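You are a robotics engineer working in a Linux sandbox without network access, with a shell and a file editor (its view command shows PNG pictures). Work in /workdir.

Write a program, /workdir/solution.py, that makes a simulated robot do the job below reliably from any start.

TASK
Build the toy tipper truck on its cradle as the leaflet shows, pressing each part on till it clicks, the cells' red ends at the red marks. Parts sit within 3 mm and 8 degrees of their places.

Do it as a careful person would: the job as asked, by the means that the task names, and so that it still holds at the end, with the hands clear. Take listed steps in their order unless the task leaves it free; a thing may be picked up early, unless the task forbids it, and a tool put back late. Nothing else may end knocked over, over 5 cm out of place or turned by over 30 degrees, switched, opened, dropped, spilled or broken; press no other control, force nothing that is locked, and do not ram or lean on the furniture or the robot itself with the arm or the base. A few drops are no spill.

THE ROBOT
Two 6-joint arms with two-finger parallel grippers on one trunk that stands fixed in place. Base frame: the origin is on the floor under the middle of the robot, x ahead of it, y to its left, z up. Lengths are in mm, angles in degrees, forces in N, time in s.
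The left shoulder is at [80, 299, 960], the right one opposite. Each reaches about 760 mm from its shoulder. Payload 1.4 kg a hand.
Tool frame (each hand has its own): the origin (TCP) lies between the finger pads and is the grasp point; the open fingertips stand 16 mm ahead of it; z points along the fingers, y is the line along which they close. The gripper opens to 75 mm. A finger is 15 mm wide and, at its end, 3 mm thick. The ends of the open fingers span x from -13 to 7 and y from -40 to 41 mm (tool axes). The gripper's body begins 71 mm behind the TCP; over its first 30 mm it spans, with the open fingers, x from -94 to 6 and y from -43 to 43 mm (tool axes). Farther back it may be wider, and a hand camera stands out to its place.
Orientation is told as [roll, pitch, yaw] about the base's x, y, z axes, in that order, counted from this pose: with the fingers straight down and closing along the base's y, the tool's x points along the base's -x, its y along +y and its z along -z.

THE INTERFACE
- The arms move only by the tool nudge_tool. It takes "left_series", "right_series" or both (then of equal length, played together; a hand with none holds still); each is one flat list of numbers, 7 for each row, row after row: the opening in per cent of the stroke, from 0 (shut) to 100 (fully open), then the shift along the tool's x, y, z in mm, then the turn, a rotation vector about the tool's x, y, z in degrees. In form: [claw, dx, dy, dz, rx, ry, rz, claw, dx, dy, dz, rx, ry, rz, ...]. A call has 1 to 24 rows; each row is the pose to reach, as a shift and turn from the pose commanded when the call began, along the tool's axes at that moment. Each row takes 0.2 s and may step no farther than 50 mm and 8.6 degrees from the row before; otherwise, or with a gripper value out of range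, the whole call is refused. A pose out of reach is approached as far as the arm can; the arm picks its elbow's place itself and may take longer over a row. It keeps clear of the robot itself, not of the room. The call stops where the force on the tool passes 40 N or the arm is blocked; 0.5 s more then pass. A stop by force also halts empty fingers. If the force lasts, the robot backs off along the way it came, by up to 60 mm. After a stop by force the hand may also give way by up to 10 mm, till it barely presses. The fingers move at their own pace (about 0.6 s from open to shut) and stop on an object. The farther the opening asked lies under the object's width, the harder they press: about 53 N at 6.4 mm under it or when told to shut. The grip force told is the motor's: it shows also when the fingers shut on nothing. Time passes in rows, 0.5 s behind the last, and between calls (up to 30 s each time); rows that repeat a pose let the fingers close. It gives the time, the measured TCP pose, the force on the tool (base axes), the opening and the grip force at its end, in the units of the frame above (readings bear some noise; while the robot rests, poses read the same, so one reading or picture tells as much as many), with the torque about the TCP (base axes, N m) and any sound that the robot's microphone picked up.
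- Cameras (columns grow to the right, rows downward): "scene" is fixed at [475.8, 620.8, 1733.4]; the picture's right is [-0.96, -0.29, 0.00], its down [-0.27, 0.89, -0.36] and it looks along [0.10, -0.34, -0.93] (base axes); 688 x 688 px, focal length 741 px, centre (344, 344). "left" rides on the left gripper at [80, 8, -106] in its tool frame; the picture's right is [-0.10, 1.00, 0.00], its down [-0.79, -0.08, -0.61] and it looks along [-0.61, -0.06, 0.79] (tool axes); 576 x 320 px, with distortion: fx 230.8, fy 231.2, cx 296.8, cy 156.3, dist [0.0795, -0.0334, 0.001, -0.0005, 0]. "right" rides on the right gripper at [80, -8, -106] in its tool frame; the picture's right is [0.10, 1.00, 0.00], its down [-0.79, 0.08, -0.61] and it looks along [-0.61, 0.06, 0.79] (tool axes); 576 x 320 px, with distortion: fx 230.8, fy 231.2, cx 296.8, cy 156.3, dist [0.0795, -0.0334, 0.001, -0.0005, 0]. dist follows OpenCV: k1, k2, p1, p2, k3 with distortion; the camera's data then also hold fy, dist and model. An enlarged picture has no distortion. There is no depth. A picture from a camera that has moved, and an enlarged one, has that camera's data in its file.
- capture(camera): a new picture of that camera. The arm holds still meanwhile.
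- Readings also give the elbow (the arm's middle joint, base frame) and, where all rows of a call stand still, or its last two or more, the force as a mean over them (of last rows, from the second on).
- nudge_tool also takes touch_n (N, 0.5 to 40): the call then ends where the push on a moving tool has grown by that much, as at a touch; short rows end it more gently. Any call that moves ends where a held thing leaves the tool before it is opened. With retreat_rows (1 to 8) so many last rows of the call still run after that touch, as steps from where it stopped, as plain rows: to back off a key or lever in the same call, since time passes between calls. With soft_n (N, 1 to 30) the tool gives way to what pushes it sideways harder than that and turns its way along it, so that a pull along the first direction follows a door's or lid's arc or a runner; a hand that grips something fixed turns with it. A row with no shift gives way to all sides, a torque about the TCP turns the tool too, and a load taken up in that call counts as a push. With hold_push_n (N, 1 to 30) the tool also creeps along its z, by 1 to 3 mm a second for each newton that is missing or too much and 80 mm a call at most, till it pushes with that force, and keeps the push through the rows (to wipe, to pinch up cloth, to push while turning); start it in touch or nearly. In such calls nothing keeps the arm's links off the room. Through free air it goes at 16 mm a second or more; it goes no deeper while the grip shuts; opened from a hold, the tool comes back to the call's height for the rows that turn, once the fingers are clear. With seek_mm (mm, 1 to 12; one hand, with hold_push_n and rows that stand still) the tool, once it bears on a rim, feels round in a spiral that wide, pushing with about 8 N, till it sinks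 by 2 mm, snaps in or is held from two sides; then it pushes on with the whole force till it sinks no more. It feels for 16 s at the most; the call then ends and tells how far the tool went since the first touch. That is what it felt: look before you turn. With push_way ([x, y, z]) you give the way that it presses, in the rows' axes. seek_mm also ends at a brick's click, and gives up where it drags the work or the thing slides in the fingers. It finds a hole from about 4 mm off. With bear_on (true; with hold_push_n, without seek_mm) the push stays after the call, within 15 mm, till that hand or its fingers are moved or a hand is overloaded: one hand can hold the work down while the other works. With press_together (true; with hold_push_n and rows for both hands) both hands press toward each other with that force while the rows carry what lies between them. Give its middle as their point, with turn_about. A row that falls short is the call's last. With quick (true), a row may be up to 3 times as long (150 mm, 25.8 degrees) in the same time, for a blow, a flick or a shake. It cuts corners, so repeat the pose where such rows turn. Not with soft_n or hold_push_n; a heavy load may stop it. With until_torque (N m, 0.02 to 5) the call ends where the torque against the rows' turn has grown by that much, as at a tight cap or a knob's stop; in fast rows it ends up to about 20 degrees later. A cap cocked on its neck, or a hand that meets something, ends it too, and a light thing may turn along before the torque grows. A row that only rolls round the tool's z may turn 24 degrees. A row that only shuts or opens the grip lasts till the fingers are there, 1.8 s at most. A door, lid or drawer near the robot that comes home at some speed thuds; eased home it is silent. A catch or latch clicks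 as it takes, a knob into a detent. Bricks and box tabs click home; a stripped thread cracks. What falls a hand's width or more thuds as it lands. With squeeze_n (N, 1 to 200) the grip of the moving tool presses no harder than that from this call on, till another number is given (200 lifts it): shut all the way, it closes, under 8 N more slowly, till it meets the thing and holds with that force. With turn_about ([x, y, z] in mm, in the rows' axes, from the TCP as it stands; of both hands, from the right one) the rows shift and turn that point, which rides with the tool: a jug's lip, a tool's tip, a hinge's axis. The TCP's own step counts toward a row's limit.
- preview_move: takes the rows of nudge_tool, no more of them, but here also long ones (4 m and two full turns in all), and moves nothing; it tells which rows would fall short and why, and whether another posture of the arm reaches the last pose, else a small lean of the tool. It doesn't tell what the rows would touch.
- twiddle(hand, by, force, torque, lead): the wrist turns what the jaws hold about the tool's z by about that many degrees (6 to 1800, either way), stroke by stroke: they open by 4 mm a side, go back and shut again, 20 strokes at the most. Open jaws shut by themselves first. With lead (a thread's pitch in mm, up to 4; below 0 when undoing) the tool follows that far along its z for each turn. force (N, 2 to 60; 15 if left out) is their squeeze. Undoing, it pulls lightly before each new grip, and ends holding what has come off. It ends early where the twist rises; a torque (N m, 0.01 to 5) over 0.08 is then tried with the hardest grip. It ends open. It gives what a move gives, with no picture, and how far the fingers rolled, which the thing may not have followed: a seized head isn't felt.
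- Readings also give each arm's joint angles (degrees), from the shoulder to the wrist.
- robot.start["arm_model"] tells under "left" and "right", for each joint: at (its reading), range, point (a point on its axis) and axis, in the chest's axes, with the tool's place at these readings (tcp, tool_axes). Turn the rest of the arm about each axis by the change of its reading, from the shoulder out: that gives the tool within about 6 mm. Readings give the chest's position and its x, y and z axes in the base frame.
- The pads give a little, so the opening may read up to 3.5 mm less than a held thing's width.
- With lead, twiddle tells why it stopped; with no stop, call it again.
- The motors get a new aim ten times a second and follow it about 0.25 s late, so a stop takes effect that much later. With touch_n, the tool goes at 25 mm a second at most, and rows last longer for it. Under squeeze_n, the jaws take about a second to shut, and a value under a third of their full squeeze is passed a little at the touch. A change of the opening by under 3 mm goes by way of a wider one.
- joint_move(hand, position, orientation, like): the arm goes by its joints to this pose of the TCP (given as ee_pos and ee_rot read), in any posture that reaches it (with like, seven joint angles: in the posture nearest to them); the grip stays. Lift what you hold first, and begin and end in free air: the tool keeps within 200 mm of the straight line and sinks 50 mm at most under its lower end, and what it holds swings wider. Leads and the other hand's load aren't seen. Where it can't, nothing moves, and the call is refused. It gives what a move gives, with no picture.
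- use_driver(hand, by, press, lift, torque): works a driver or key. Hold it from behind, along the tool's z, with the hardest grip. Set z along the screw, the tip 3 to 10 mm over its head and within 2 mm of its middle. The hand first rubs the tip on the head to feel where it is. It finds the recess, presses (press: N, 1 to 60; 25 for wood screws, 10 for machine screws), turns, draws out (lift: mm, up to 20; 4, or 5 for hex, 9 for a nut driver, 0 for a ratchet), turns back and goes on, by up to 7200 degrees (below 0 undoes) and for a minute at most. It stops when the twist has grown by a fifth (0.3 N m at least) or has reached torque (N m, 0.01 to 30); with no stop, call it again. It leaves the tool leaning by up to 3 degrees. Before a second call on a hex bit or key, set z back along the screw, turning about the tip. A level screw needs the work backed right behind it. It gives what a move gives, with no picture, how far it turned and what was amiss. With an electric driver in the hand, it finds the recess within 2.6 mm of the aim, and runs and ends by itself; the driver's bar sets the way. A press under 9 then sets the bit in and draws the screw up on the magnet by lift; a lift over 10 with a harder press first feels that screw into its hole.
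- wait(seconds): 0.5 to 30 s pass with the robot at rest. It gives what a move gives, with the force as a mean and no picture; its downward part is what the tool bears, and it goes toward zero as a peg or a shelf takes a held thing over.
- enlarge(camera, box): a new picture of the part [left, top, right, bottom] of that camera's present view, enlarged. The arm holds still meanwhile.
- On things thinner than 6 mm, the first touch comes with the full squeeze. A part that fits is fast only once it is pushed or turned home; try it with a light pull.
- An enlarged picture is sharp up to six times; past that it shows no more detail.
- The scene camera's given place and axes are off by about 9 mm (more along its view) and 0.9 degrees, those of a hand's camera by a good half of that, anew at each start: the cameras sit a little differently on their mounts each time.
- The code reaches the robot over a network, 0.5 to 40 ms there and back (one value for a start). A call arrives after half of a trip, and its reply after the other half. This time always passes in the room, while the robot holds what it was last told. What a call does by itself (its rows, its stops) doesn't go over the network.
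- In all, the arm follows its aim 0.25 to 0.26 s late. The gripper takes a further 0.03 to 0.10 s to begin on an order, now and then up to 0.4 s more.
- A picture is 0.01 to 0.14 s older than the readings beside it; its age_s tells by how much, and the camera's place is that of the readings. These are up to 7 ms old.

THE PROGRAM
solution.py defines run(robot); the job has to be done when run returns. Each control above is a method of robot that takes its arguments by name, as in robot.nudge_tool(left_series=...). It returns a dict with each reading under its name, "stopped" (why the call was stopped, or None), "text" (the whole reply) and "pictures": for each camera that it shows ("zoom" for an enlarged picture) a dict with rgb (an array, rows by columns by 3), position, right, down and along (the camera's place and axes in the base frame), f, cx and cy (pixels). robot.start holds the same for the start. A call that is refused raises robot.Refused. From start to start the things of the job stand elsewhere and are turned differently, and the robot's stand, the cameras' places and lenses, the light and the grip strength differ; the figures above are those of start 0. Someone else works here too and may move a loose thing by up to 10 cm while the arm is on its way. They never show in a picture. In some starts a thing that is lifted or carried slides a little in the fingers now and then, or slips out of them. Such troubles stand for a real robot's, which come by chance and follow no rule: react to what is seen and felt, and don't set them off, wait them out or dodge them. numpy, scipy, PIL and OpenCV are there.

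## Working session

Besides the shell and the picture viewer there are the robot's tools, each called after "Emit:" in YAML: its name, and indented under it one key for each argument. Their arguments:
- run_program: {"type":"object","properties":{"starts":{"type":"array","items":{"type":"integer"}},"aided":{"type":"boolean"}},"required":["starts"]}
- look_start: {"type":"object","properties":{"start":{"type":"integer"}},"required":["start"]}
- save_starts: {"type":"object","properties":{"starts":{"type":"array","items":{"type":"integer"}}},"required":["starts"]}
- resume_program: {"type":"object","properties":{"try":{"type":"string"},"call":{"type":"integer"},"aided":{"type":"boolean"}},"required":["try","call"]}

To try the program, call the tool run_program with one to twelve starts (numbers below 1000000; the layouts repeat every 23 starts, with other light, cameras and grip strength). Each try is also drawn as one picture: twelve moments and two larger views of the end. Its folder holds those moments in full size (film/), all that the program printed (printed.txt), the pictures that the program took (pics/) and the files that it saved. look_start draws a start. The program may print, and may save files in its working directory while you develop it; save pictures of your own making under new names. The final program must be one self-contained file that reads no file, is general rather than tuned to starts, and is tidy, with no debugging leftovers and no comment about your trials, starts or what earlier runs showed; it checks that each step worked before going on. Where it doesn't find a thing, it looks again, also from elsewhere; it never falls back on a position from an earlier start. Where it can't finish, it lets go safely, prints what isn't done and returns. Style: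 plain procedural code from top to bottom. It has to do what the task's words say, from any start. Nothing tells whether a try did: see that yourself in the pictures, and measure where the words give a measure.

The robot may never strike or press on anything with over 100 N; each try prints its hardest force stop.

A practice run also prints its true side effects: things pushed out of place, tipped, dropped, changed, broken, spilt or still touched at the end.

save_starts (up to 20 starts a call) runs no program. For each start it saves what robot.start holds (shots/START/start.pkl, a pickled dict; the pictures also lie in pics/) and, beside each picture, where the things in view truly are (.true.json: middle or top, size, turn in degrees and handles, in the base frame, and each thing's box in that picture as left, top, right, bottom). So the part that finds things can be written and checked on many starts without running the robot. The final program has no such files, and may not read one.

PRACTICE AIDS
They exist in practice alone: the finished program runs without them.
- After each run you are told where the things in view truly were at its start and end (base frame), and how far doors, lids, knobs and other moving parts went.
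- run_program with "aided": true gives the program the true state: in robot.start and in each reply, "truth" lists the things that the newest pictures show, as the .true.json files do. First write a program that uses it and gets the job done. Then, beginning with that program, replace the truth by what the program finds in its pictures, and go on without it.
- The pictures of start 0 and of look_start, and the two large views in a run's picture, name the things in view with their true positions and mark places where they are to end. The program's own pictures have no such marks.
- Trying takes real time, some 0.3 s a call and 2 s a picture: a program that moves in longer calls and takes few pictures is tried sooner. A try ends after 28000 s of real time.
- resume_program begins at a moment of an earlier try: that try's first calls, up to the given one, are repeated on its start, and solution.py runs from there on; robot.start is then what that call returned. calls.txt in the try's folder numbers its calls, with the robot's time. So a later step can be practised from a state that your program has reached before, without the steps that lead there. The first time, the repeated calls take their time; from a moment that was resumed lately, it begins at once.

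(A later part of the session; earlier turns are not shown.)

```bash
cd /workdir; cat src/5_look.py src/6_plan.py
```

```text
# ---------------------------------------------------------------- looking

BODY = box(-94, 8, -65, 65, -120, -60)


def joined(things):
    return shape([apply(thing.pose, solid) for thing in things for solid in KINDS[thing.name].form.solids])


def middle_of(thing):
    return apply(thing.pose, KINDS[thing.name].middle)


def truck(job):
    return [thing for thing in job.things if thing.fitted]


def hand_shape(width):
    return shape(finger_solids(width) + carriage_solids(width) + [BODY])


def look(job, points, camera=None):
    """An enlarged picture (by the hand's camera, unless another is named) that takes in these points."""
    camera = camera or job.side
    lens, tool = job.robot.start["pictures"][camera], tool_pose(job)
    pose, least = (job.scene, 0.2) if camera == "scene" else (tool @ job.eye, 0.3)
    size = np.array(lens["rgb"].shape[1::-1])
    local = apply(inv(pose), points)
    pixels = ([lens["cx"], lens["cy"]] + 1.03 * lens["f"] * local[:, :2] / local[:, 2:].clip(20)).clip(0, size)
    half = size * np.clip(((np.ptp(pixels, axis=0) + 30) / size).max(), least, 1) / 2
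    middle = ((pixels.min(0) + pixels.max(0)) / 2).clip(half, size - half)
    frame = np.r_[middle - half, middle + half].round().astype(int).tolist()
    reply = job.robot.enlarge(camera=camera, box=frame)
    listen(job, reply)
    view = make_view(reply["pictures"]["zoom"], job.balance[camera])
    view.pose = pose
    if job.held:
        job.held.pose = tool @ job.in_hand
    view.hand = (hand_shape(job.width), tool)
    return block(job, view, [])


def block(job, view, leave_out):
    """The view with the hand and all things but these as what may hide something."""
    view.blockers = [view.hand] + [(KINDS[thing.name].form, thing.pose) for thing in others(job, *leave_out)]
    return view


def others(job, *things):
    return [thing for thing in job.things if not thing.lost and all(thing is not t for t in things)]


def calibrate_eye(job):
    """Find how the camera sits on the hand from how the fingers show in it."""
    sights = []
    for opening in (STROKE, 45, 22):
        jaws(job, opening)
        view = look(job, apply(tool_pose(job), box(-10, 10, -opening / 2 - 8, opening / 2 + 8, -25, 22)))
        view.pose, view.blockers = job.eye, []
        sights.append((shape(finger_solids(job.width)), view))
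    result = fit(sights, np.eye(4), (7, 5, 7, 0.4, 0.4, 0.4))
    if result.share > 0.3:
        job.eye = inv(result.pose) @ job.eye
    return result.share > 0.3


def first_doubt(job):
    """The covariance of the arm's errors before any look. Those of the joints turn the hand by some degrees,
    but leave the fingertips nearly in place."""
    spread = np.diag([1.2, 2.2, 2.2, 2.8, 2, 3, 15, 15, 18, 0.3, 0.3, 1.2, 2, 2, 2, 0.5, 0.5, 0.5])
    spread[6:9, :6] = -job.base[:3, :3] @ forward(job.arm, job.joints)[1][:3] @ spread[:6, :6]
    return spread @ spread.T


def locate_hand(job, view):
    """Correct the arm's errors by how the cradle and the truck show in a view (a Kalman step).
    Where they don't show well within the expected spread, a wider one is tried."""
    tool = tool_pose(job)
    job.doubt += np.diag(np.r_[np.full(6, 0.1), np.zeros(12)] ** 2)
    rates = np.transpose([gap(tool, tool_pose(job, errors=job.errors + 0.01 * e)) / 0.01 for e in np.eye(18)])
    spread = np.linalg.cholesky(rates @ job.doubt @ rates.T)
    sights, pivot = [(joined(truck(job)), block(job, view, truck(job)))], shift(*tool[:3, 3])
    result, scale = fit(sights, np.eye(4), spread, pivot), 1
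    if result.share < 0.42:
        wider = fit(sights, np.eye(4), 3 * spread, pivot)
        result, scale = (wider, 3) if wider.share > max(result.share + 0.08, 0.3) else (result, 1)
    if result.share < 0.22:
        return False
    gain = job.doubt @ rates.T @ inv(spread).T
    job.errors = job.errors + scale * gain @ result.state
    job.doubt -= gain @ (np.eye(6) - scale ** 2 * inv(result.information)) @ gain.T
    view.pose, view.hand = tool_pose(job) @ job.eye, (view.hand[0], tool_pose(job))
    if job.held:
        job.held.pose[:] = tool_pose(job) @ job.in_hand
    return True


def corners(things, margin=0):
    """The corners of boxes round things."""
    return np.vstack([apply(t.pose, box(*np.c_[KINDS[t.name].low - margin, KINDS[t.name].high + margin].ravel()))
                      for t in things])


def locate_truck(job, view):
    """Correct the arm's errors, and follow the truck through the play that it has in the cradle."""
    if not locate_hand(job, view):
        raise Trouble("the truck doesn't show as it should")
    parts = truck(job)[1:]
    if parts:
        result = fit([(joined(parts), block(job, view, parts))], np.eye(4), (0.5, 0.5, 0, 0, 0, 0.3), parts[0].pose)
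        for part in parts:
            part.pose[:] = result.pose @ part.pose


def locate(job, view, thing, spread, pivot=None, pose=None):
    view = block(job, without_seams(view) if thing.name == "bed" else view, [thing])
    return fit([(KINDS[thing.name].form, view)], thing.pose if pose is None else pose, spread, pivot)


def locate_held(job, view):
    """Find how the held thing lies between the fingers, unless the truck hides it. It may have slid or turned."""
    if len(visible_edges(KINDS[job.held.name].form, job.held.pose, block(job, view, [job.held]))[0]) < 35:
        return
    pads = tool_pose(job) @ shift(z=8)
    askew = 10 if job.held.name == "beacon" else 1.5
    kept, slid = (locate(job, view, job.held, spread, pads)
                  for spread in ((0.6, 0.4, 0.6, 0.5, 0.8, 0.5), (4, 0.8, 4, askew, 9, askew)))
    result = slid if slid.share > kept.share + 0.08 else kept
    if result.share < 0.22:
        result = locate(job, view, job.held, (8, 1, 8, askew, 20, askew), pads)
    if result.share < 0.22:
        raise Trouble(f"the {job.held.name} doesn't show in the fingers")
    job.held.pose[:] = result.pose
    job.in_hand = inv(tool_pose(job)) @ result.pose


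def right_way_round(view, pose):
    """A wheel's pose, turned round if need be: its hole is darker than the face round it, its hub is lighter.
    One that hangs level at the height of the rods sits on a rod, with its hole inward."""
    if abs(pose[2, 3] - 50) < 8 and abs(pose[2, 1]) < 0.3:
        return pose if pose[1, 1] * pose[1, 3] < 0 else pose @ turn(z=180)
    side = np.sign(apply(inv(pose), view.pose[:3, 3])[1])
    if not len(in_sight(view, apply(pose, [(0, 8 * side, 0)]), view.blockers)):
        return pose
    rings = (round_bar(1, (0, 0), *((8 * side, r) for r in radii)) for radii in ((0, 0.6, 1.2), (5, 7, 9, 10.5)))
    middle, face = (np.percentile(view.rgb[cells_of(view, project(view, apply(pose, ring)))][:, :2].mean(1), 15)
                    for ring in rings)
    return pose if (middle < 0.95 * face) == (side > 0) else pose @ turn(z=180)


# ---------------------------------------------------------------- keeping clear

TIP, ROOT = finger_solids(0)[:2]
FINGER_SKIN = np.vstack([skin([TIP, np.maximum(ROOT, [6, -99, -99])], 3), skin([ROOT], 7),
                         skin(carriage_solids(0)[:1], 14)])
BODY_SKIN = skin([BODY, box(-80, -10, -35, 35, -200, -120)], 16)
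CAMERA_SKIN = skin([box(-13, 13, -13, 13, -27, 0)], 7)
TABLE = np.array([(0, 0, 1, 0)])
LEAFLET = np.array([(0, -0.866, 0.5, 54), (1, 0, 0, -225)])  # it leans behind one plane and ends at the other


def hand_skin(job, width):
    finger = FINGER_SKIN + [0, width / 2, 0]
    return np.vstack([finger, finger * [1, -1, 1], BODY_SKIN, apply(job.eye, CAMERA_SKIN)])


def clearance(tools, points, things, most=20, fixed=(TABLE, LEAFLET)):
    """For each tool pose, how far points that ride on the tool keep from table, leaflet and things."""
    least = np.full(len(tools), float(most))
    for planes in fixed:
        local = planes @ tools
        least = np.minimum(least, ((local[..., :3] @ points.T).min(2) + local[..., 3]).max(1))
    for thing in things:
        form = KINDS[thing.name].form
        middle = (form.corners.min(0) + form.corners.max(0)) / 2
        radius = length(form.corners - middle).max() + most
        poses = inv(thing.pose) @ tools
        centres = apply(inv(poses), [middle])[:, 0]
        squares = (centres ** 2).sum(1)[:, None] - 2 * centres @ points.T + (points ** 2).sum(1)
        pose, point = np.nonzero(squares < radius ** 2)
        local = np.einsum("nij,nj->ni", poses[pose, :3, :3], points[point]) + poses[pose, :3, 3]
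        np.minimum.at(least, pose, distance(local, form, most))
    return least


def raised(job, joints, height):
    """Joint angles that have the tool higher, and leaning more if they must."""
    tool = tool_pose(job, joints)
    axis = np.cross(tool[:3, 3] - shoulder(job), [0, 0, 1])
    for lean in (0, 6, 12, 20, 30):
        goal = from_six(np.r_[tool[:3, 3] + [0, 0, height], lean * axis / length(axis)]) @ shift(*-tool[:3, 3]) @ tool
        higher, room = reach(job, goal, joints)
        if room > 1 and higher[2] > min(joints[2] - 2, BENT + 6):
            return higher
    return joints - [0, height / 9, 0, 0, 0, 0]


def travel(job, goal):
    """Go to joint angles, by as low a way as keeps the hand and what it holds clear of everything."""
    points = hand_skin(job, job.width)
    if job.held:
        points = np.vstack([points, apply(job.in_hand, KINDS[job.held.name].skin)])
    heights = (0, 30, 60, 100, 150)
    ups, downs = ([raised(job, joints, h) if h else joints for h in heights] for joints in (job.joints, goal))
    ways = []
    for up, down in sorted(np.ndindex(5, 5), key=sum):
        corners = [job.joints, ups[up], downs[down], goal]
        legs = [np.linspace(a, b, int(length((b - a) * [10, 9, 7, 4, 4, 2]) / 18) + 2)[1:]
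                for a, b in zip(corners, corners[1:]) if abs(a - b).max() > 0.01]
        tools = tool_pose(job, np.vstack([job.joints] + legs))
        clear = clearance(tools, points, others(job, job.held))
        wanted = np.min([clear[k] - 3 + 0.2 * length((tools - tools[k])[:, :3, 3]) for k in (0, -1)], 0).clip(max=16)
        ways.append(((clear - wanted).min(), legs))
        if ways[-1][0] >= 0:
            break
    for leg in max(ways, key=lambda way: way[0])[1]:
        follow(job, np.vstack([leg[1:-1:2], leg[-1]]))
    jump(job, job.joints)


def approach(job, goal, offset):
    """Travel to a tool pose shifted by an offset, or by as much of it as the arm reaches."""
    travel(job, line(job, shift(*offset) @ goal, goal, None, 2)[0])


def hover(job, anchor, azimuth, tilt):
    """Travel to a hand pose, or to one as much nearer to the shoulder and as much turned away from it
    as the joints need to keep well off their ends."""
    toward, aslant = shoulder(job) - anchor, wrap(bearing(job, anchor) - azimuth)
    goals = np.array([hand_pose(anchor + nearer * toward, azimuth + share * aslant, tilt)
                      for share in (0, 0.25, 0.5, 1) for nearer in np.arange(0, 0.2, 0.02)])
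    travel(job, joints_for(job, goals[reach(job, goals)[1].clip(max=20).argmax()]))


def hand_pose(anchor, azimuth, tilt, roll=0):
    """The tool pose that has the fingertips' lower corner at the anchor. The fingers lean from straight down
    by tilt toward the azimuth, and that plane is rolled about the azimuth's line."""
    return shift(*anchor) @ turn(z=azimuth) @ turn(x=roll) @ turn(y=180 - tilt) @ shift(-6.5, 0, -16)


def grips(name, far=False):
    """Ways to hold a kind of thing: the tool's poses in its frame, the widths between the pads and demerits.
    With far, also those that reach farthest and serve only to fetch it nearer."""
    def ways(width, anchors, azimuths, tilts, best, twist=0, roll=0, demerit=0.0):
        return [(turn(z=azimuth) @ hand_pose((-back, side, height), twist, tilt, roll), width,
                 demerit + abs(tilt - best) / 25 + (twist + roll) / 20 + k / 5)
                for k, (back, side, height) in enumerate(anchors) for azimuth in azimuths for tilt in tilts]

    if name == "chassis":
        found = (ways(54, [(50, 0, 8)], [180], range(10, 55, 4), 24)
                 + ways(54, [(10, 0, 6)], [0], range(0, 49, 4), 20, demerit=1))
    elif name == "axle":
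        found = ways(30, [(6, 0, 8.5)], [0, 180], range(20, 53, 4), 28)
    elif name == "gearbox":
        found = (ways(26, [(-1, 0, 12.5), (3, 0, 12.5)], [180], range(0, 57, 4), 36)
                 + ways(26, [(6, 0, 12.5)], [0], range(0, 49, 4), 20))
    elif name == "cell":
        found = ways(14, [(5, 0, -3.5)], [0, 180], range(-12, 49, 4), 24)
    elif name == "cover":
        found = ways(54, [(6, 0, 9)], [0, 180], range(10, 59, 4), 30)
    elif name == "wheel":
        found = (ways(44, [(4, 0, -5), (0, 0, -5), (-3, 0, -5)], [90, -90], range(16, 53, 4), 30)
                 + ways(44, [(-5.5, 0, -5), (-7.5, 0, -5)], [-90], range(40, 55, 2), 40, demerit=0.6))
    elif name == "cab":
        found = (ways(52, [(4, 0, 30)], [180, 0], range(10, 67, 4), 34)
                 + ways(52, [(16, 0, 30)], [180], range(50, 67, 2), 34))
    elif name == "bed":
        found = ways(58, [(0, 0, 14), (20, 0, 16), (40, 0, 22)], [180], range(10, 63, 4), 34)
        found += far * ways(3, [(39, 27.5, 33)], [180], range(40, 69, 2), 40, demerit=1)
        for twist in far * (0, 6, 12, 18, 24):
            found += ways(3, [(6, twist / 7 - 59.5, 33)], [90], range(40, 69, 2), 40, twist=twist, demerit=1)
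    else:
        found = ways(16, [(3, 0, 4)], range(-45, 46, 15), range(12, 53, 4), 28)
        for roll, back, height in far * ((0, 3, 6), (0, 0, 7.5), (12, 0, 7.5), (18, 0, 7.5), (24, 0, 7.5), (29, 0, 8)):
            found += ways(16, [(back, 0, height)], [-0.8 * roll], np.arange(50, 59, 0.5), 28,
                          roll=roll, demerit=1 - back / 5)
    return [np.array(column) for column in zip(*found)]


def grips_all_round(name, pose):
    """Ways to hold a thing that lies anyhow, told as by grips: from all sides that have the fingers point down."""
    spins = range(-60, 91, 30) if on_end(name, pose) else [0]
    found = []
    for axis, width, place in HANDLES[name]:
        for spin, sense, depth in product(spins, (0, 180), (5, 1) if name in AXES else (5, 1, -3.5)):
            handle = spun(name, spin) @ shift(*place) @ turn(z=sense + 90 * (axis == 0))
            ways = (handle @ turn(y=angle) @ shift(z=depth - 16) for angle in range(0, 360, 3))
            found += [(way, width, (5 - depth) / 6 + abs(spin) / 200) for way in ways
                      if -0.68 < -(pose @ way)[2, 0] < 0.82 and (pose @ way)[2, 2] < -0.56]
    return [np.array(column) for column in zip(*found)]


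def squared(grip):
    """A grip as it is once the pads have turned flat faces square to themselves."""
    pad, across = apply(grip, [3, 0, 10]), grip[:3, 1]
    return shift(*pad) @ from_six(np.r_[0, 0, 0, np.degrees(np.cross(across, across.round()))]) @ shift(*-pad) @ grip


def rate(job, thing, tools, widths, spare, way=DOWN, force=0):
    """A mark in mm for how well the hand can hold a thing at these tool poses, having come along a way."""
    joints, room = reach(job, tools)
    for k in np.flatnonzero(room > 0) if force else ():
        pushing = joints[k] + push_lead(job, joints[k], force * way)
        room[k] = min(room[k], (pushing - job.arm.limits[0]).min(), (job.arm.limits[1] - pushing).min())
    before, room_before = reach(job, shift(*-18 * way) @ tools, joints)
    elbow = np.minimum(joints, before)[:, 2] + min(job.errors[2], 0)
    marks = np.min([room, room_before + 3, 0.5 + (elbow - BENT) / 10, (elbow - BENT + 6) / 2], 0).clip(max=8)
    for width in set(widths):
        points = hand_skin(job, min(width + spare, STROKE))
        for back in (0, 14):
            some = np.flatnonzero((widths == width) & (marks > -4))
            clear = clearance(shift(*-back * way) @ tools[some], points, others(job, thing), 8)
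            marks[some] = np.minimum(marks[some], clear)
    return marks


def rate_swing(job, thing, poses):
    """A mark for grips that meet a flat face askew: the thing swings square as the fingers close."""
    swings = np.array([pose @ inv(squared(pose)) for pose in poses])
    angles = length(to_six(swings)[:, 3:])
    free = clearance(thing.pose @ swings, KINDS[thing.name].skin, others(job, thing), 20, []) - 14
    return np.where((angles > 1) & (thing.name not in AXES), np.minimum(free, 3 - angles / 16), 8)


def merit(*marks):
    """One figure for several marks: the least counts most, and little is gained past 3 mm."""
    return np.minimum(np.min(np.broadcast_arrays(*marks), 0), 3) + 0.05 * sum(marks)


def seat_pose(seat, offset=np.eye(4)):
    """Where a part is to be; an offset is taken about its origin, along the axes of what it sits on."""
    return seat.on.pose @ shift(*seat.place) @ offset @ seat.turned


def rate_seats(job, thing, seats, poses, widths):
    """A mark for each seat and each grip."""
    return np.array([rate(job, thing, seat_pose(seat) @ poses, widths, 3, seat.way, seat.most) - seat.demerit
                     for seat in seats])


def table_room(job, tools, widths):
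    """How far the hand keeps from the table at tool poses."""
    return clearance(tools, hand_skin(job, min(widths.max() + 12, STROKE)), [], 8, [TABLE])


def resting_places(job, thing, lie):
    """Free places to set a thing down in a lie, and their demerits: spots on the table where parts lay,
    and the holders of its kind."""
    known = [other for other in job.things if other.name in PARTS and other.home is not None]
    spots = [middle_of(new_thing(other.name, other.home))[:2] for other in known if not KINDS[other.name].rest]
    spots.sort(key=lambda spot: length(spot - shoulder(job)[:2]))
    places = [shift(*spot) @ turn(z=angle) @ lying(thing.name, lie)
              for spot, angle in product(spots[:4], range(0, 360, 12))]
    held = KINDS[thing.name].rest and lie == UPRIGHT
    holders = [other.home @ turn(z=angle) for other in known for angle in (0, 180) if held and other.name == thing.name]
    demerits = np.r_[np.full(len(places), 2.0 * bool(held)), np.zeros(len(holders))]
    places = np.array(places + holders)
    obstacles = [other for other in others(job, thing) if other.name != "holder"]
    free = clearance(places, KINDS[thing.name].skin, obstacles, 12, [LEAFLET])
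    return places[free >= free.max() - 3], demerits[free >= free.max() - 3]


def onward(job, thing, seats, lie):
    """The grips that take a thing on from a lie, as grips tells them, and marks for them where they lead:
    at a seat, or on the table in a better lie."""
    if lie == UPRIGHT:
        poses, widths, demerits = grips(thing.name)
        return poses, widths, demerits, rate_seats(job, thing, seats, poses, widths).max(0)
    poses, widths, demerits = grips_all_round(thing.name, lying(thing.name, lie))
    marks = np.max([table_room(job, lying(thing.name, better) @ poses, widths)
                    for better in better_lies(thing.name, lie)], 0)
    return poses, widths, demerits, np.minimum(marks, table_room(job, lying(thing.name, lie) @ poses, widths))


def staging(job, thing, seats, lie, poses, widths):
    """For each of these grips, the merit and the pose of the best place to set the thing down in a lie,
    from where it can be taken on."""
    next_poses, next_widths, demerits, marks = onward(job, thing, seats, lie)
    places, drawbacks = resting_places(job, thing, lie)
    again = np.max([merit(rate(job, thing, places @ next_poses[k], next_widths[[k] * len(places)], 12), marks[k])
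                    - demerits[k] for k in np.argsort(demerits - merit(marks))[:4]], 0) - drawbacks
    places, again = (values[np.argsort(-again)[:480 // len(poses)]] for values in (places, again))
    merits = np.array([again + merit(rate(job, thing, places @ pose, np.full(len(places), width), 12))
                       for pose, width in zip(poses, widths)])
    return merits.max(1), places[merits.argmax(1)]


def out_of_reach(job, thing):
    """Whether it is the beacon, standing so far off that only the fingertips get to it."""
    far = length((thing.pose[:3, 3] - shoulder(job))[:2]) > 640
    return far and thing.name == "beacon" and lie_of(thing) == UPRIGHT


def choose_grip(job, thing, seats):
    """The best grip for a thing where it lies, and its width. Unless it serves at a seat, also the lie
    in which it is to set the thing down first."""
    lie, spare = lie_of(thing), 14 if thing.name == "cover" else 8  # a touch on its rim would tip the cover over
    here = np.array([-99])
    if lie == UPRIGHT:
        poses, widths, demerits, seated = onward(job, thing, seats, lie)
        here = rate(job, thing, thing.pose @ poses, widths, spare)
        direct = merit(here, seated) - demerits
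        best = direct.argmax()
        good = thing.taken or direct[best] > (merit(8, seated) - demerits).max() - 2
        if good and here[best] > 0.5 and seated[best] > min(0.5, seated.max() - 1):
            return poses[best], widths[best], None
        poses, widths, demerits = grips(thing.name, far=True)
        here = np.minimum(rate(job, thing, thing.pose @ poses, widths, spare), rate_swing(job, thing, poses))
        if out_of_reach(job, thing) and here.max() > -2:
            return poses[(merit(here) - demerits).argmax()], widths[0], lie
    if here.max() < 1.5:
        more = grips_all_round(thing.name, thing.pose)
        marks = rate(job, None, thing.pose @ more[0], more[1], spare)
        if lie != UPRIGHT or marks.max() > here.max() + 0.7:
            (poses, widths, demerits), here = more, marks
    for aim in better_lies(thing.name, lie) + [lie]:
        marks = np.minimum(here, table_room(job, lying(thing.name, aim) @ poses, widths))
        if marks.max() > (-5 if aim == lie else 1):
            some = np.flatnonzero(marks > min(marks.max() - 0.7, 3))
            some = some[np.argsort(demerits[some], kind="stable")][:48]
            some = some[::len(some) // 12 + 1]
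            later = staging(job, thing, seats, aim, poses[some], widths[some])[0]
            best = some[(merit(here[some]) - 0.5 * demerits[some] + later).argmax()]
            if aim == lie or later.max() > 1.5:
                return poses[best], widths[best], aim
    raise Trouble(f"the hand can't get at the {thing.name}")
```

```bash
cd /workdir; cat src/7_survey.py; cat lg.sh sm.sh m.sh; cat /tmp/g4.py
```

```text
# ---------------------------------------------------------------- finding the things on the table

TABLE_HEIGHTS = (750, 800, 700, 850, 650)
WORK_AREA = np.mgrid[-380:351:4, -260:81:4, 0:1].reshape(3, -1).T
WIDE_AREA = np.mgrid[-400:421:3, -290:141:3, 0:1].reshape(3, -1).T
PLAINEST_FIRST = ("cell", "bed", "cab", "cover", "beacon", "axle", "chassis", "wheel", "gearbox")
FOLDED_OUTWARD = np.array([-67.0, 4, 97, 79, 90, 0])


def new_thing(name, pose=None):
    """A thing of the job. Without a pose it counts as lost till it is found."""
    return SimpleNamespace(name=name, pose=pose, home=pose, lost=pose is None, fitted=False, taken=False,
                           sought=False)


def balance_colours(job, view, camera):
    spots = np.array([spot for _, spot in KINDS["cradle"].spots])
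    shown = spots[in_sight(view, spots, [view.hand])]
    if len(shown):
        job.balance[camera] = CRADLE_COLOUR / np.median(view.rgb[cells_of(view, project(view, shown))], 0).clip(60)


def find_cradle(job):
    """Find the cradle with the scene camera, which faces the leaflet. Make its frame the one that places
    are told in, and choose the arm."""
    view = make_view(job.robot.capture(camera="scene")["pictures"]["scene"])
    places = np.mgrid[150:900:5, -1000:1001:5, 0:1].reshape(3, -1).T
    places = places[length(abs(places[:, :2]) - abs(job.arm.points[0, :2])) < 780]
    found = (pose for height in TABLE_HEIGHTS
             for score, pose in detect_upright(view, "cradle", places + [0, 0, height], 1) if score > 1.12)
    pose, job.scene = next(found, None), view.pose
    if pose is None:
        raise Trouble("the cradle doesn't show")
    if apply(inv(pose), view.pose[:3, 3])[1] > 0:
        pose = pose @ turn(z=180)
    use_arm(job, "left" if pose[1, 3] > 0 else "right")
    take_readings(job, job.robot.wait(seconds=0.5))
    view = look(job, corners([new_thing("cradle", pose)], 40), "scene")
    sight = apply(inv(pose), view.pose[:3, 3])
    spread = np.diag([3.0, 3, 0, 0, 0, 2])
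    spread[:3, 2] = 25 * sight / length(sight)
    job.base = inv(fit([(KINDS["cradle"].form, view)], pose, spread[:, [0, 1, 2, 5]]).pose)
    job.scene = view.pose = job.base @ view.pose
    view.hand = (view.hand[0], tool_pose(job))
    balance_colours(job, view, "scene")
    job.things[0].pose, job.things[0].lost, job.things[0].fitted = np.eye(4), False, True
    jump(job, job.joints)


def ways_round(name, pose):
    """An upright pose, and those turned about the thing's middle that it may be mistaken for."""
    middle = shift(*KINDS[name].middle)
    angles = dict(cover=(0, 90), cab=(0, 90, 180, 270), wheel=(0,)).get(name, range(0, KINDS[name].period, 180))
    return [pose @ middle @ turn(z=angle) @ inv(middle) for angle in angles]


def best_way_round(view, name, pose, spread):
    """Fit a thing as it is thought to lie and turned round: the best score of edges and colours, and that pose."""
    fits = [fit([(KINDS[name].form, view)], way, spread) for way in ways_round(name, pose)]
    score, pose = best_apart([(f.share + colour_share(view, KINDS[name], f.pose), f.pose) for f in fits])[0]
    return score, right_way_round(view, pose) if name == "wheel" else pose


def facing_out(job, name, pose):
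    """A pose, spun to suit the arm if it is that of a round thing whose axis stands upright."""
    if not on_end(name, pose):
        return pose
    x, y, _ = pose[:3, HANDLES[name][0][0]]
    angle = bearing(job, pose[:3, 3]) + 90 - np.degrees(np.arctan2(y, x))
    return pose @ spun(name, angle * pose[2, AXES[name]].round())


def note_pose(job, thing, pose):
    """Take a thing as found. Where it is found first is its home."""
    thing.pose, thing.lost = facing_out(job, thing.name, pose), False
    if thing.home is None:
        thing.home = thing.pose.copy()


def spot(job, view, camera, thing):
    """Look for a lost thing in a view of the table, and make sure of it in a closer one."""
    places = WORK_AREA + [0, 0, KINDS[thing.name].rest]
    for other in (other for other in others(job) if other.name != "holder"):
        local, size = apply(inv(other.pose), places), KINDS[other.name]
        places = places[((local < size.low - 6) | (local > size.high + 6))[:, :2].any(1)]
    best, found = 1.0, None
    for _, pose in detect_upright(block(job, view, []), thing.name, places, 3):
        close = look(job, corners([new_thing(thing.name, pose)], 20), camera)
        score, pose = best_way_round(close, thing.name, pose, (2, 2, 0, 0, 0, 3 * (KINDS[thing.name].period > 1)))
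        best, found = (score, pose) if score > best else (best, found)
        if best > 1.2:
            break
    if found is not None:
        note_pose(job, thing, found)


def spot_lost(job, camera="scene"):
    view = look(job, WORK_AREA, camera)
    for thing in sorted((t for t in job.things if t.lost), key=lambda t: PLAINEST_FIRST.index(t.name)):
        spot(job, view, camera, thing)


def step_aside(job):
    travel(job, FOLDED_OUTWARD)


def survey(job):
    """Find the lost things: with the scene camera, and failing that with the hand's, from several places."""
    step_aside(job)
    spot_lost(job)
    for anchor, azimuth, tilt in (((30, -190, 130), 110, 5), ((-110, -130, 130), 150, 25), ((200, -130, 130), 90, 0)):
        if any(thing.lost for thing in job.things):
            hover(job, anchor, azimuth, tilt)
            spot_lost(job, job.side)


def note_table(job, thing):
    """Keep a picture of the table with a thing blotted out, to tell later where that thing has got to."""
    step_aside(job)
    view = look(job, WIDE_AREA, "scene")
    job.before = view.rgb.astype(np.float32)
    if not thing.lost:
        cv2.fillConvexPoly(job.before, cv2.convexHull(project(view, corners([thing])).astype(np.int32)), (-99,) * 3)


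def changes(job, view):
    """Masks of the largest patches in which a view differs from the picture that was kept."""
    gain = np.median((view.rgb + 1.0) / (job.before.clip(0) + 1))
    difference = abs(cv2.GaussianBlur(view.rgb - gain * job.before, (0, 0), 1)).max(2)
    mask = cv2.morphologyEx(np.uint8(difference > 9 + 3 * np.median(difference)), cv2.MORPH_OPEN, np.ones((3, 3)))
    count, labels = cv2.connectedComponents(cv2.dilate(mask, np.ones((13, 13))))
    patches = [mask * (labels == label) for label in range(1, count)]
    return sorted((patch for patch in patches if patch.sum() > 30), key=lambda patch: -int(patch.sum()))[:4]


def look_at_change(job, view, patch):
    """A close view of a patch of change, with no edges but those in it."""
    pixels = np.argwhere(patch)[:, ::-1]
    rays = np.c_[(np.vstack([pixels.min(0) - 10, pixels.max(0) + 10]) - view.centre) / view.f, np.ones(2)]
    close = look(job, apply(view.pose, 1000 * rays), "scene")
    scale = close.f / view.f
    mask = cv2.warpAffine(patch, np.c_[scale * np.eye(2), close.centre - scale * (view.centre - 0.5)], close.size)
    close.maps["change"] = mask > 0
    inside = cv2.dilate(mask, np.ones((int(6 * scale),) * 2))[cells_of(close, close.places)] > 0
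    set_edges(close, close.places[inside], close.angles[inside], close.strengths[inside])
    return close


def relief(job):
    """A function that tells how high the known things reach at places on the table."""
    def cells(points):
        return tuple(np.moveaxis(points[..., :2] / 2 + 350, -1, 0).astype(int).clip(0, 699))

    tops = np.zeros((700, 700))
    for other in others(job):
        points = apply(other.pose, skin(KINDS[other.name].form.solids, 1.5))
        np.maximum.at(tops, cells(points), points[:, 2])
    return lambda points: tops[cells(points)]


def come_to_rest(ground, body, places):
    """Places for the middle of a body of points, each brought to the height at which it rests on the ground."""
    return np.c_[places[:, :2], (ground(places[:, None] + 0.85 * body) - body[:, 2]).max(1)]


def fallen_poses(view, name, ground):
    """Turns that a fallen thing may have, each with the places near a change where it would rest on the ground."""
    floor = WIDE_AREA + ground(WIDE_AREA)[:, None] * [0, 0, 1]
    area = WIDE_AREA[np.any([shows(view, "change", floor + [0, 0, height]) for height in (7, 16, 28, 44)], 0)]
    leaning = dict(cell=[(0, y) for y in range(-24, 25, 12)], wheel=[(x, 0) for x in range(0, 91, 15)])
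    points = np.random.default_rng(0).permutation(KINDS[name].skin)[:200]
    for lie in leaning.get(name, [UPRIGHT] + LIES.get(name, [])):
        for angle in range(0, 1 if on_end(name, turn(*lie)) else 360, 12):
            turned = turn(z=angle) @ turn(*lie) @ shift(*-KINDS[name].middle)
            yield turned, come_to_rest(ground, apply(turned, points), area)


def likely_poses(thing, seats, ground):
    """Where a lost thing is apt to be: in a seat, or straight under the place where it was last."""
    poses = [shift(*-2 * seat.way) @ seat_pose(seat) for seat in seats]
    if thing.pose is not None:
        middle = middle_of(thing)
        place = come_to_rest(ground, apply(thing.pose, KINDS[thing.name].skin) - middle, middle[None])[0]
        poses.append(shift(*place - middle) @ thing.pose)
    return poses


def fit_fallen(job, view, name, pose, ground, spread):
    """The score and the pose of a fit that lets a thing lean. What nearly lies flat on the table is made to,
    and what leans on nothing or lies in the leaflet scores less."""
    sort = KINDS[name]
    axes = np.diag(np.array(freedom(name, 0, 7), float))
    axes[:3, :3] = pose[:3, :3].T * spread
    result = fit([(sort.form, view)], pose, axes[:, axes.any(0)], pose @ shift(*sort.middle))
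    score = result.share * result.count / (result.count + 50) + 0.6 * colour_share(view, fallen(name), result.pose)
    thing = new_thing(name, result.pose)
    flat, middle = lying(name, lie_of(thing)), middle_of(thing)
    flat = turn(z=heading(thing.pose @ inv(flat))) @ flat
    floor = ground(middle + 0.7 * apply(flat, sort.skin)).max()
    height = floor + apply(flat, sort.middle)[2]
    score -= 0.3 * (clearance(thing.pose[None], sort.skin, [], 0, [LEAFLET])[0] < -24)
    if floor < 8 and length(gap(thing.pose, flat)[3:]) < 9 and abs(height - middle[2]) < 10:
        sight = view.pose[:3, 3] - middle
        x, y, _ = middle + sight * (height - middle[2]) / sight[2]
        return score + 0.06, shift(x, y, floor) @ flat
    return score - 0.25 * (clearance(thing.pose[None], sort.skin, others(job), 6, [LEAFLET])[0] > 5), thing.pose


def spot_fallen(job, view, thing, ground, poses):
    """Scored poses, from the best down, for a thing that lies about at one of these in a view of a change."""
    poses = [pose for pose in poses if shows(view, "change", apply(pose, KINDS[thing.name].skin)).mean() > 0.1]
    return sorted((fit_fallen(job, view, thing.name, pose, ground, (3, 3, 1.5)) for pose in poses),
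                  key=lambda result: -result[0])


def look_over(job, points):
    """Go to where the hand's camera sees the most of these points, and give its view from there."""
    middle = points.mean(0)
    ways = np.array(list(product((55, 85, 115), (-40, 0, 40), (-30, 0, 30), (-15, 5, 25, 45))))
    tools = np.array([shift(*middle) @ turn(z=bearing(job, middle) + aside) @ hand_pose((ahead, 0, height), 0, tilt)
                      for height, aside, ahead, tilt in ways])
    marks = rate(job, None, tools, np.full(len(tools), STROKE), 0).clip(max=4) - length(ways - [55, 0, 0, 15]) / 300
    view = make_view(job.robot.start["pictures"][job.side])
    for k in np.flatnonzero(marks > 0):
        view.pose, view.hand = tools[k] @ job.eye, (hand_shape(STROKE), tools[k])
        marks[k] += 3 * len(in_sight(view, points, block(job, view, []).blockers)) / len(points)
    jaws(job, STROKE)
    travel(job, joints_for(job, tools[marks.argmax()]))
    locate_hand(job, look(job, corners(truck(job))))
    view = look(job, np.vstack([points + way for way in 20 * np.vstack([np.eye(3), -np.eye(3)])]))
    view.maps["change"] = np.ones(view.rgb.shape[:2], bool)
    return view


def make_sure(job, close, thing, ground, guesses):
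    """The best score and pose for a thing by both cameras, once the scene camera has made its guesses."""
    view = look_over(job, np.vstack([apply(pose, KINDS[thing.name].skin[::5]) for _, pose in guesses[:8]]))
    more = detect(view, fallen(thing.name), fallen_poses(close, thing.name, ground), 8, 0.3)
    results = []
    for score, pose in guesses[:8] + spot_fallen(job, close, thing, ground, more)[:6]:
        second, seen = fit_fallen(job, view, thing.name, pose, ground, (4, 4, 4))
        results.append((score + second, seen, view) if second > 0.6 else (score + 0.6, pose, close))
    score, pose, view = max(results, key=lambda result: result[0])
    return score, right_way_round(view, pose) if thing.name == "wheel" else pose


def seek(job, thing, seats):
    """Find a thing that fell or was moved: among what has changed on the table, or else anywhere."""
    step_aside(job)
    view, ground, finds = look(job, WIDE_AREA, "scene"), relief(job), []
    for patch in changes(job, view):
        close = look_at_change(job, view, patch)
        if len(close.places) > 30:
            poses = detect(close, fallen(thing.name), fallen_poses(close, thing.name, ground), 10, 0.3)
            guesses = spot_fallen(job, close, thing, ground, poses + likely_poses(thing, seats, ground))
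            finds += [(close, guesses)] * bool(guesses and guesses[0][0] > 0.55)
    best, found = 1.3, None
    for close, guesses in sorted(finds, key=lambda find: -find[1][0][0]):
        if best < 1.75:
            score, pose = make_sure(job, close, thing, ground, guesses)
            best, found = (score, pose) if score > best else (best, found)
    if found is None:
        return survey(job)
    note_pose(job, thing, found)
    thing.sought = True


def find_hand(job):
    """Learn how the hand truly stands by looking at the cradle from several sides."""
    job.errors, job.doubt, seen = np.zeros(18), first_doubt(job), 0
    for anchor, azimuth, tilt in (((40, -80, 150), 115, 15), ((40, -30, 100), 75, 40),
                                  ((0, -10, 110), 110, 25), ((-15, -5, 110), 180, 35)):
        hover(job, anchor, azimuth, tilt)
        view = look(job, corners(truck(job), 10 if seen else 60))
        if locate_hand(job, view):
            if not seen and len(truck(job)) == 1:
                balance_colours(job, view, job.side)
            seen += 1
    if seen < 2:
        raise Trouble("the hand's camera doesn't see the cradle")
#!/bin/bash
# lg.sh RUN [from-pattern] [lines] : log without fit lines ; V=1 keeps them
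f=/workdir/runs/$1/log.txt
if [ -n "$V" ]; then c="cat"; else c="grep -v ^..o[0-9]"; fi
if [ -n "$2" ]; then $c $f | grep -A${3:-40} -m1 -e "$2" | cut -c1-190; else $c $f | cut -c1-190; fi
#!/bin/bash
# condensed log
grep -v "^..o[0-9]\|^ spot \|^ press\[\|^ go_in\|spot_fallen\|^ changes\|look_over\|heard: snap" runs/$1/log.txt | sed -e 's/ up \[[^]]*\]//' -e 's/ q \[[^]]*\]//' -e 's/  */ /g' -e 's/choose_grip/cg/' -e 's/press_home/ph/' -e 's/clock.*real/real/' | cut -c1-${2:-120}
#!/bin/bash
# m.sh RUN cols scale files...
r=$1;c=$2;s=$3;shift 3;fs=();for f in "$@"; do fs+=($(ls /workdir/runs/$r/$f*.jpg)); done
python3 /workdir/mont.py /workdir/v/a.png $c $s "${fs[@]}"
exec(open('/workdir/dev/pv.py').read())
for p in sys.argv[1:]:
    job=load2(p);job.held=None
    print(p,job.errors[:9])
    for name in PARTS[1:]:
        loose=[t for t in job.things if t.name==name and not t.fitted]
        if not loose: continue
        t=min(loose, key=lambda thing: np.inf if thing.lost else thing.pose[:2, 3] @ [1, 0.7])
        seats=seats_for(job,t);poses,widths,dem=grips(name)
        M=rate_seats(job,t,seats,poses,widths)
        tot=merit(8,M)-dem
        i,k=np.unravel_index(tot.argmax(),tot.shape);s=seats[i]
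        tool=seat_pose(s,s.entry[-1][0])@poses[k]
        q=reach(job,tool)[0]
        cl=clearance(tool[None],hand_skin(job,widths[k]+3),others(job,t),8)[0]
        print(' ',name,s.place,'turn',to_six(s.entry[-1][0]@s.turned)[3:],gdesc(poses[k]),f'mark {M[i,k]:.1f} clear {cl:.1f} q',q)
        t.pose=seat_pose(s);t.fitted=True
```

```bash
cd /workdir; V=1 ./lg.sh 044_start69 "wheel" 140 | cut -c1-200
```

```text
 spot wheel 1.25 [268.9  19.8] h 1
 spot wheel 1.20 [188.7  19.8] h -178
 spot wheel 1.43 [188.8 -41.1] h 0
 spot wheel 1.20 [188.8  19.8] h -178
 spot wheel 1.38 [269.2 -41. ] h 0
 spot gearbox 1.40 [ -45.1 -184.5] h 95
  o002 calibrate_eye share 0.60 n 1440 d [-7.1  3.1  1.7 -0.4 -0.7 -0.6] 2.7s
  o003 locate_hand share 0.53 n 421 d [-10.6  -4.2  -7.1  -0.2  -0.3   1.2] 1.2s
  o004 locate_hand share 0.55 n 563 d [-1.8  2.2 -0.1 -0.2 -0.2  0.1] 0.8s
  o005 locate_hand share 0.56 n 560 d [ 1.   0.6  0.6  0.1  0.1 -0.1] 0.3s
  o006 locate_hand share 0.54 n 329 d [-2.5 -1.9  0.7 -0.2 -0.   0.1] 0.5s
== CK ready call 46 clock 59.3 real 152
 choose_grip[50] chassis at [ -22.9 -100.6   17. ] h 0 up [0. 0. 1.]: N [50. -0.  8.] az 180 tilt 34 lie None 
  o007 locate share 0.50 n 1222 d [ 3.9 -1.1  0.7 -0.7 -0.1 -0.1] 0.4s
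  o008 locate share 0.23 n 1062 d [-2.1 -1.1  0.7 -0.5  0.1 -0.1] 0.4s
  o009 locate share 0.39 n 1107 d [ 1.3  0.1  0.5 -0.1 -0.1  0.1] 0.6s
  o010 locate share 0.19 n 920 d [ 2.6 -1.2 -1.6  1.  -0.1 -2.1] 0.4s
 grasp[60] True width 53.2 in hand [ 1.4  0.  -1.4  0.   0.2  0. ] q [ 15.7  44.3  94.9  23.3 120.   56.9] 21s
  o011 locate share 0.39 n 1242 d [-0.4  0.   0.2 -0.   0.1  0.2] 0.3s
  o012 locate share 0.39 n 1241 d [-0.5  0.   0.2 -0.   0.2  0.2] 0.5s
  o013 locate_hand share 0.45 n 224 d [ 0.5 -0.2  0.7 -0.1 -0.  -0.1] 0.2s
  o014 locate share 0.39 n 1101 d [-0.1 -0.   0.  -0.   0.   0.1] 0.3s
  o015 locate share 0.39 n 1098 d [-0.3 -0.  -0.   0.   0.1  0. ] 0.4s
  o016 locate_hand share 0.40 n 199 d [ 0.2  0.   0.3 -0.  -0.  -0. ] 0.1s
  o017 locate_hand share 0.42 n 199 d [ 0.4  0.2  0.6 -0.2 -0.1  0. ] 0.1s
  o018 locate share 0.39 n 1132 d [-0. -0. -0. -0.  0. -0.] 0.6s
  o019 locate share 0.41 n 1134 d [-1.5 -0.2 -0.6  0.1  0.3 -0.2] 0.5s
  o020 locate_hand share 0.50 n 204 d [ 1.1  0.3 -0.2 -0.1 -0.1 -0.1] 0.1s
 offer[73] 11 calls aside [0. 0. 0.] miss [ 0.   0.2  0.5 -0.2  0.2 -0.3] q [ 23.4  56.6  58.1  51.3 121.4  65.1] 30s
 go_in[74] off [0.5 0.  0. ] 
 press[75] F [ 0.   0.  -3.3] off [ 0.7 -0.2 -0.5  0.   0.   0.1] 
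 press[76] F [ 0.   0.  -6.6] off [ 1.  -0.7 -1.2  0.   0.   0. ] 
 press_home[76] clicked False 
  o021 locate share 0.42 n 795 d [ 0.1 -0.  -0.  -0.  -0.1  0. ] 0.3s
  o022 locate share 0.42 n 795 d [ 0.1 -0.1 -0.  -0.  -0.1  0. ] 0.6s
  o023 how_far_out share 0.54 n 196 d [ 1.1 -0.2 -0.8 -0.6 -0.4 -0.1] 0.1s
 how_far_out[77] 0.4 
  o024 locate_hand share 0.62 n 189 d [-0.6  0.3  0.4  0.1 -0.1  0.1] 1.2s
  o025 locate share 0.45 n 1120 d [ 0.7 -0.3  0.1 -0.5  0.1 -0.4] 1.1s
 review[83] lost False off [ 0.7 -0.3  0.1 -0.5  0.1 -0.4] 
== CK chassis1 call 83 clock 109.8 real 238
 choose_grip[87] axle at [  69.1 -181.8    7. ] h 84 up [0. 0. 1.]: N [-6.   0.   8.5] az -0 tilt 28 lie None 
  o026 locate share 0.61 n 207 d [ 4.5 -1.5 -1.1 -0.1  0.1  0.6] 1.0s
  o027 locate share 0.61 n 197 d [ 0.3 -0.1 -1.   0.1 -0.   0. ] 0.7s
 grasp[97] True width 28.9 in hand [-1.   0.  -0.9  0.  -0.3  0. ] q [  1.8  27.9 124.    9.2  69.9 -43.7] 18s
  o028 locate share 0.64 n 219 d [ 0.1  0.2  0.1 -0.1  0.  -0.1] 0.2s
  o029 locate share 0.65 n 220 d [ 0.   0.3  0.2 -0.7 -0.2 -0.6] 0.3s
  o030 locate_hand share 0.43 n 975 d [ 0.  -0.2 -0.3 -0.1 -0.1 -0. ] 0.7s
  o031 locate_truck share 0.43 n 782 d [ 0.  0. -0.  0.  0.  0.] 0.2s
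  o032 locate share 0.64 n 182 d [ 0.2 -0.1 -0.  -0.2  0.1  0.1] 0.2s
  o033 locate share 0.66 n 185 d [ 0.4 -0.  -0.1 -0.4  1.1  0.4] 0.2s
  o034 locate_hand share 0.55 n 1539 d [ 0.  0. -0.  0. -0. -0.] 0.3s
  o035 locate_truck share 0.53 n 1342 d [-0.  0. -0. -0. -0. -0.] 0.5s
  o036 locate share 0.63 n 189 d [0.2 0.  0.1 0.  0.1 0. ] 0.3s
  o037 locate share 0.64 n 190 d [ 0.5  0.   0.2  0.1  0.5 -0. ] 0.3s
  o038 locate_hand share 0.54 n 1561 d [ 0.7  0.2 -0.  -0.  -0.  -0. ] 0.3s
  o039 locate_truck share 0.52 n 1381 d [ 0. -0.  0.  0.  0.  0.] 0.2s
 offer[108] 9 calls aside [0. 0. 0.] miss [ 0.3  0.  -0.6 -0.   0.1 -0.1] q [ 23.3  57.8  52.7  58.9 115.8  66.1] 25s
 go_in[109] off [-0.6  0.8  1. ] 
 press[110] F [ 0.   0.  -3.3] off [-0.5  0.7 -0.1  0.   0.   0.1] 
 press[111] F [ 0.   0.  -6.6] off [-0.4  0.2 -0.8 -0.2  0.1  0.2] 
 press[112] F [  0.   0. -11.] off [ 0.6 -0.  -1.6 -0.2  0.   0.1] 
  [113] heard: snap
 press[113] F [  0.    0.  -15.4] off [ 0.7 -0.3 -2.9 -0.3  0.   0. ] 
 press_home[113] clicked True 
  [114] heard: pop
  o040 locate_hand share 0.36 n 1238 d [-1.2  0.5  0.2  0.3  0.1  0.3] 0.3s
  o041 locate_hand share 0.41 n 1243 d [-1.4  1.1 -0.1  0.2  0.2  0.8] 0.5s
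  o042 locate_truck share 0.45 n 1051 d [ 0.   0.1 -0.   0.   0.   0.5] 0.4s
  o043 locate share 0.61 n 174 d [ 0.   0.9  0.9 -0.   0.6  0.1] 0.3s
 review[119] lost False off [-0.   0.3  0.9 -0.   0.6 -0.4] 
 go_in[125] off [-0.2  0.3 -0.3] 
 press[126] F [ 0.  0. -3.] off [ 0.1 -0.1 -0.9  0.   0.3  0.1] 
  [127] heard: snap
 press[127] F [ 0.  0. -6.] off [-0.9 -1.3 -3.1 -0.2  0.2  0.1] 
 poke[130] clicked True 17s
== CK axle1 call 130 clock 174.8 real 331
 choose_grip[134] gearbox at [ -46.1 -173.1   11.6] h 95 up [0. 0. 1.]: N [-6.   0.  12.5] az -0 tilt 20 lie (0, 0) 
  o044 locate share 0.65 n 311 d [ 2.4 -1.2 -2.1 -0.7  0.1 -0.2] 0.3s
  o045 locate share 0.15 n 432 d [ 4.3 -3.7 -4.2 -0.5  0.2 -0.2] 0.2s
  o046 locate share 0.58 n 340 d [ 1.3  0.5 -2.  -0.1 -0.  -0.2] 0.3s
  o047 locate share 0.15 n 456 d [ 5.1 -7.9  2.1 -0.1 -0.  -0.4] 0.2s
 grasp[142] True width 25.1 in hand [-1.3  0.  -0.9  0.  -0.   0. ] q [ -6.5  43.8  92.   31.1  76.2 -44. ] 15s
  o048 locate share 0.70 n 379 d [-0.   0.5 -0.1  0.   0.  -0.1] 0.2s
  o049 locate share 0.70 n 379 d [-0.   0.7 -0.3  0.1  0.  -0.1] 0.4s
  o050 locate share 0.62 n 384 d [-0.  -0.  -0.   0.1 -0.   0. ] 0.2s
  o051 locate share 0.62 n 384 d [-0.1 -0.  -0.1  0.1 -0.   0.1] 0.3s
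 go_in[151] off [ 0.8 -0.6 -0.9] 
 press[152] F [ 0.  0. -2.] off [ 0.9 -0.6 -1.2 -0.2 -0.  -0. ] 
 set_down[155] (0, 0) tool N [  86.8 -169.9   52.5] az -132 tilt 20 29s
 choose_grip[155] gearbox at [  73.9 -183.4   11.6] h -132 up [0. 0. 1.]: N [-1.   0.  12.5] az 180 tilt 48 lie None 
  o052 locate share 0.55 n 529 d [ 1.  -0.5 -2.1 -0.7 -0.2  0.3] 0.6s
  o053 locate share 0.60 n 498 d [ 1.6  1.5 -1.8 -0.  -0.  -0.3] 1.2s
 grasp[167] True width 25.3 in hand [-2.4  0.  -0.2 -0.  -0.  -0. ] q [ -6.6  39.7 108.   37.7  42.5 -93.7] 26s
  o054 locate share 0.66 n 639 d [-0.2 -0.2  0.2  0.5  0.7  0. ] 0.2s
  o055 locate share 0.67 n 639 d [-0.4 -0.4  0.2  0.6  0.7  0. ] 0.5s
  o056 locate_hand share 0.37 n 611 d [-1.  -1.6 -0.7 -0.2 -0.   0.2] 0.3s
  o057 locate_hand share 0.37 n 612 d [-1.1 -1.6 -0.7 -0.3  0.1  0.4] 0.6s
  o058 locate_truck share 0.39 n 564 d [ 0.   0.1 -0.   0.   0.   0.2] 0.2s
  o059 locate share 0.51 n 473 d [ 0.4  0.   0.1  0.2  0.1 -0.1] 0.2s
  o060 locate share 0.53 n 474 d [ 1.1  0.   0.2  0.2  0.1 -0.2] 0.3s
  o061 locate_hand share 0.45 n 1038 d [-0.1  0.1 -0.  -0.   0.1  0. ] 0.3s
  o062 locate_truck share 0.48 n 964 d [-0.   0.  -0.   0.   0.   0.1] 0.5s
  o063 locate share 0.49 n 445 d [-0.1 -0.  -0.  -0.  -0.1  0.2] 0.2s
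  o064 locate share 0.49 n 445 d [-0.3 -0.1 -0.1 -0.  -0.1  0.2] 0.3s
  o065 locate_hand share 0.51 n 1005 d [ 2.   0.9 -0.7 -0.1 -0.  -0.2] 0.2s
  o066 locate_truck share 0.48 n 941 d [ 0.   0.1 -0.   0.   0.   0.2] 0.2s
  o067 locate share 0.52 n 497 d [ 0.3  0.1  0.   0.  -0.  -0.2] 0.2s
  o068 locate share 0.53 n 498 d [ 0.6  0.1  0.1  0.  -0.1 -0.2] 0.4s
  o069 locate_hand share 0.58 n 1197 d [ 0.4  0.   0.7 -0.   0.1  0. ] 0.3s
  o070 locate_truck share 0.56 n 1114 d [ 0. -0. -0.  0.  0.  0.] 0.2s
 offer[181] 12 calls aside [0. 0. 0.] miss [0.2 0.8 2.7 0.3 0.4 0.4] q [ 16.6  62.7  50.9  39.3 131.4  52.3] 46s
 go_in[182] off [0.  0.8 0.3] 
  [183] heard: snap
 press[183] F [ 0.   0.  -3.3] off [ 0.5  0.4 -1.4  0.   0.1 -0. ] 
 press_home[183] clicked True 
== CK gearbox1 call 186 clock 267.6 real 474
 choose_grip[190] cell at [ 172.2 -162.    12.5] h 0 up [0. 0. 1.]: N [ 5.  -0.  -3.5] az 180 tilt 32 lie None 
  o071 locate share 0.70 n 128 d [ 0.9 -1.   0.5 -0.  -0.3 -0.3] 0.3s
  o072 locate share 0.74 n 143 d [ 1.1 -0.2  0.6 -0.  -0.2 -0.2] 0.3s
 grasp[200] True width 12.8 in hand [-0.1  0.  -2.5 -0.   0.2  0. ] q [ 33.3  27.  124.5  21.7 121.5  77. ] 18s
  o073 locate share 0.75 n 150 d [-0.1  0.   0.2 -0.   0.1  0. ] 0.1s
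  o074 locate share 0.75 n 150 d [-0.1  0.1  0.2 -0.1  0.1  0. ] 0.5s
  o075 locate_hand share 0.45 n 1521 d [-0.9 -0.5 -0.2 -0.  -0.  -0. ] 0.4s
  o076 locate_truck share 0.45 n 1444 d [-0. -0.  0. -0. -0. -0.] 0.2s
  o077 locate share 0.65 n 119 d [ 0.2 -0.   0.  -0.   0.  -0. ] 0.2s
  o078 locate share 0.70 n 122 d [ 1.5 -0.1  0.4 -0.1 -0.2 -0.1] 0.2s
  o079 locate_hand share 0.47 n 1409 d [ 0.1  0.1  0.   0.  -0.  -0. ] 0.3s
  o080 locate_truck share 0.46 n 1315 d [ 0. -0.  0.  0.  0.  0.] 0.3s
  o081 locate share 0.70 n 119 d [ 0.   0.   0.  -0.  -0.  -0.1] 0.3s
  o082 locate share 0.71 n 120 d [ 0.7 -0.   0.2 -0.1 -0.2 -0.1] 0.3s
  o083 locate_hand share 0.50 n 1314 d [ 0.7  0.2 -0.1 -0.  -0.  -0.1] 0.3s
  o084 locate_truck share 0.48 n 1237 d [ 0. -0.  0.  0.  0.  0.] 0.2s
 offer[209] 7 calls aside [0. 0. 0.] miss [ 0.3  0.5  1.5 -0.1  0.2  0.1] q [ 21.1  55.6  61.   45.6 126.6  61.1] 22s
 go_in[210] off [-1.3  0.9  4.4] 
 press[211] F [ 0  0 -1] off [-1.1  1.   4.1  0.4  0.6 -0. ] 
 press[212] F [ 2  0 -2] off [ 1.8  1.1  1.1 -0.  -0.1 -0.3] 
 press[213] F [ 5  0 -2] off [ 3.1  1.5  0.   0.1 -0.1 -0.5] 
  [214] heard: snap
 press[214] F [ 4  0 -3] off [ 3.9  1.1 -0.1 -0.   1.  -0.3] 
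 press_home[214] clicked True 
```

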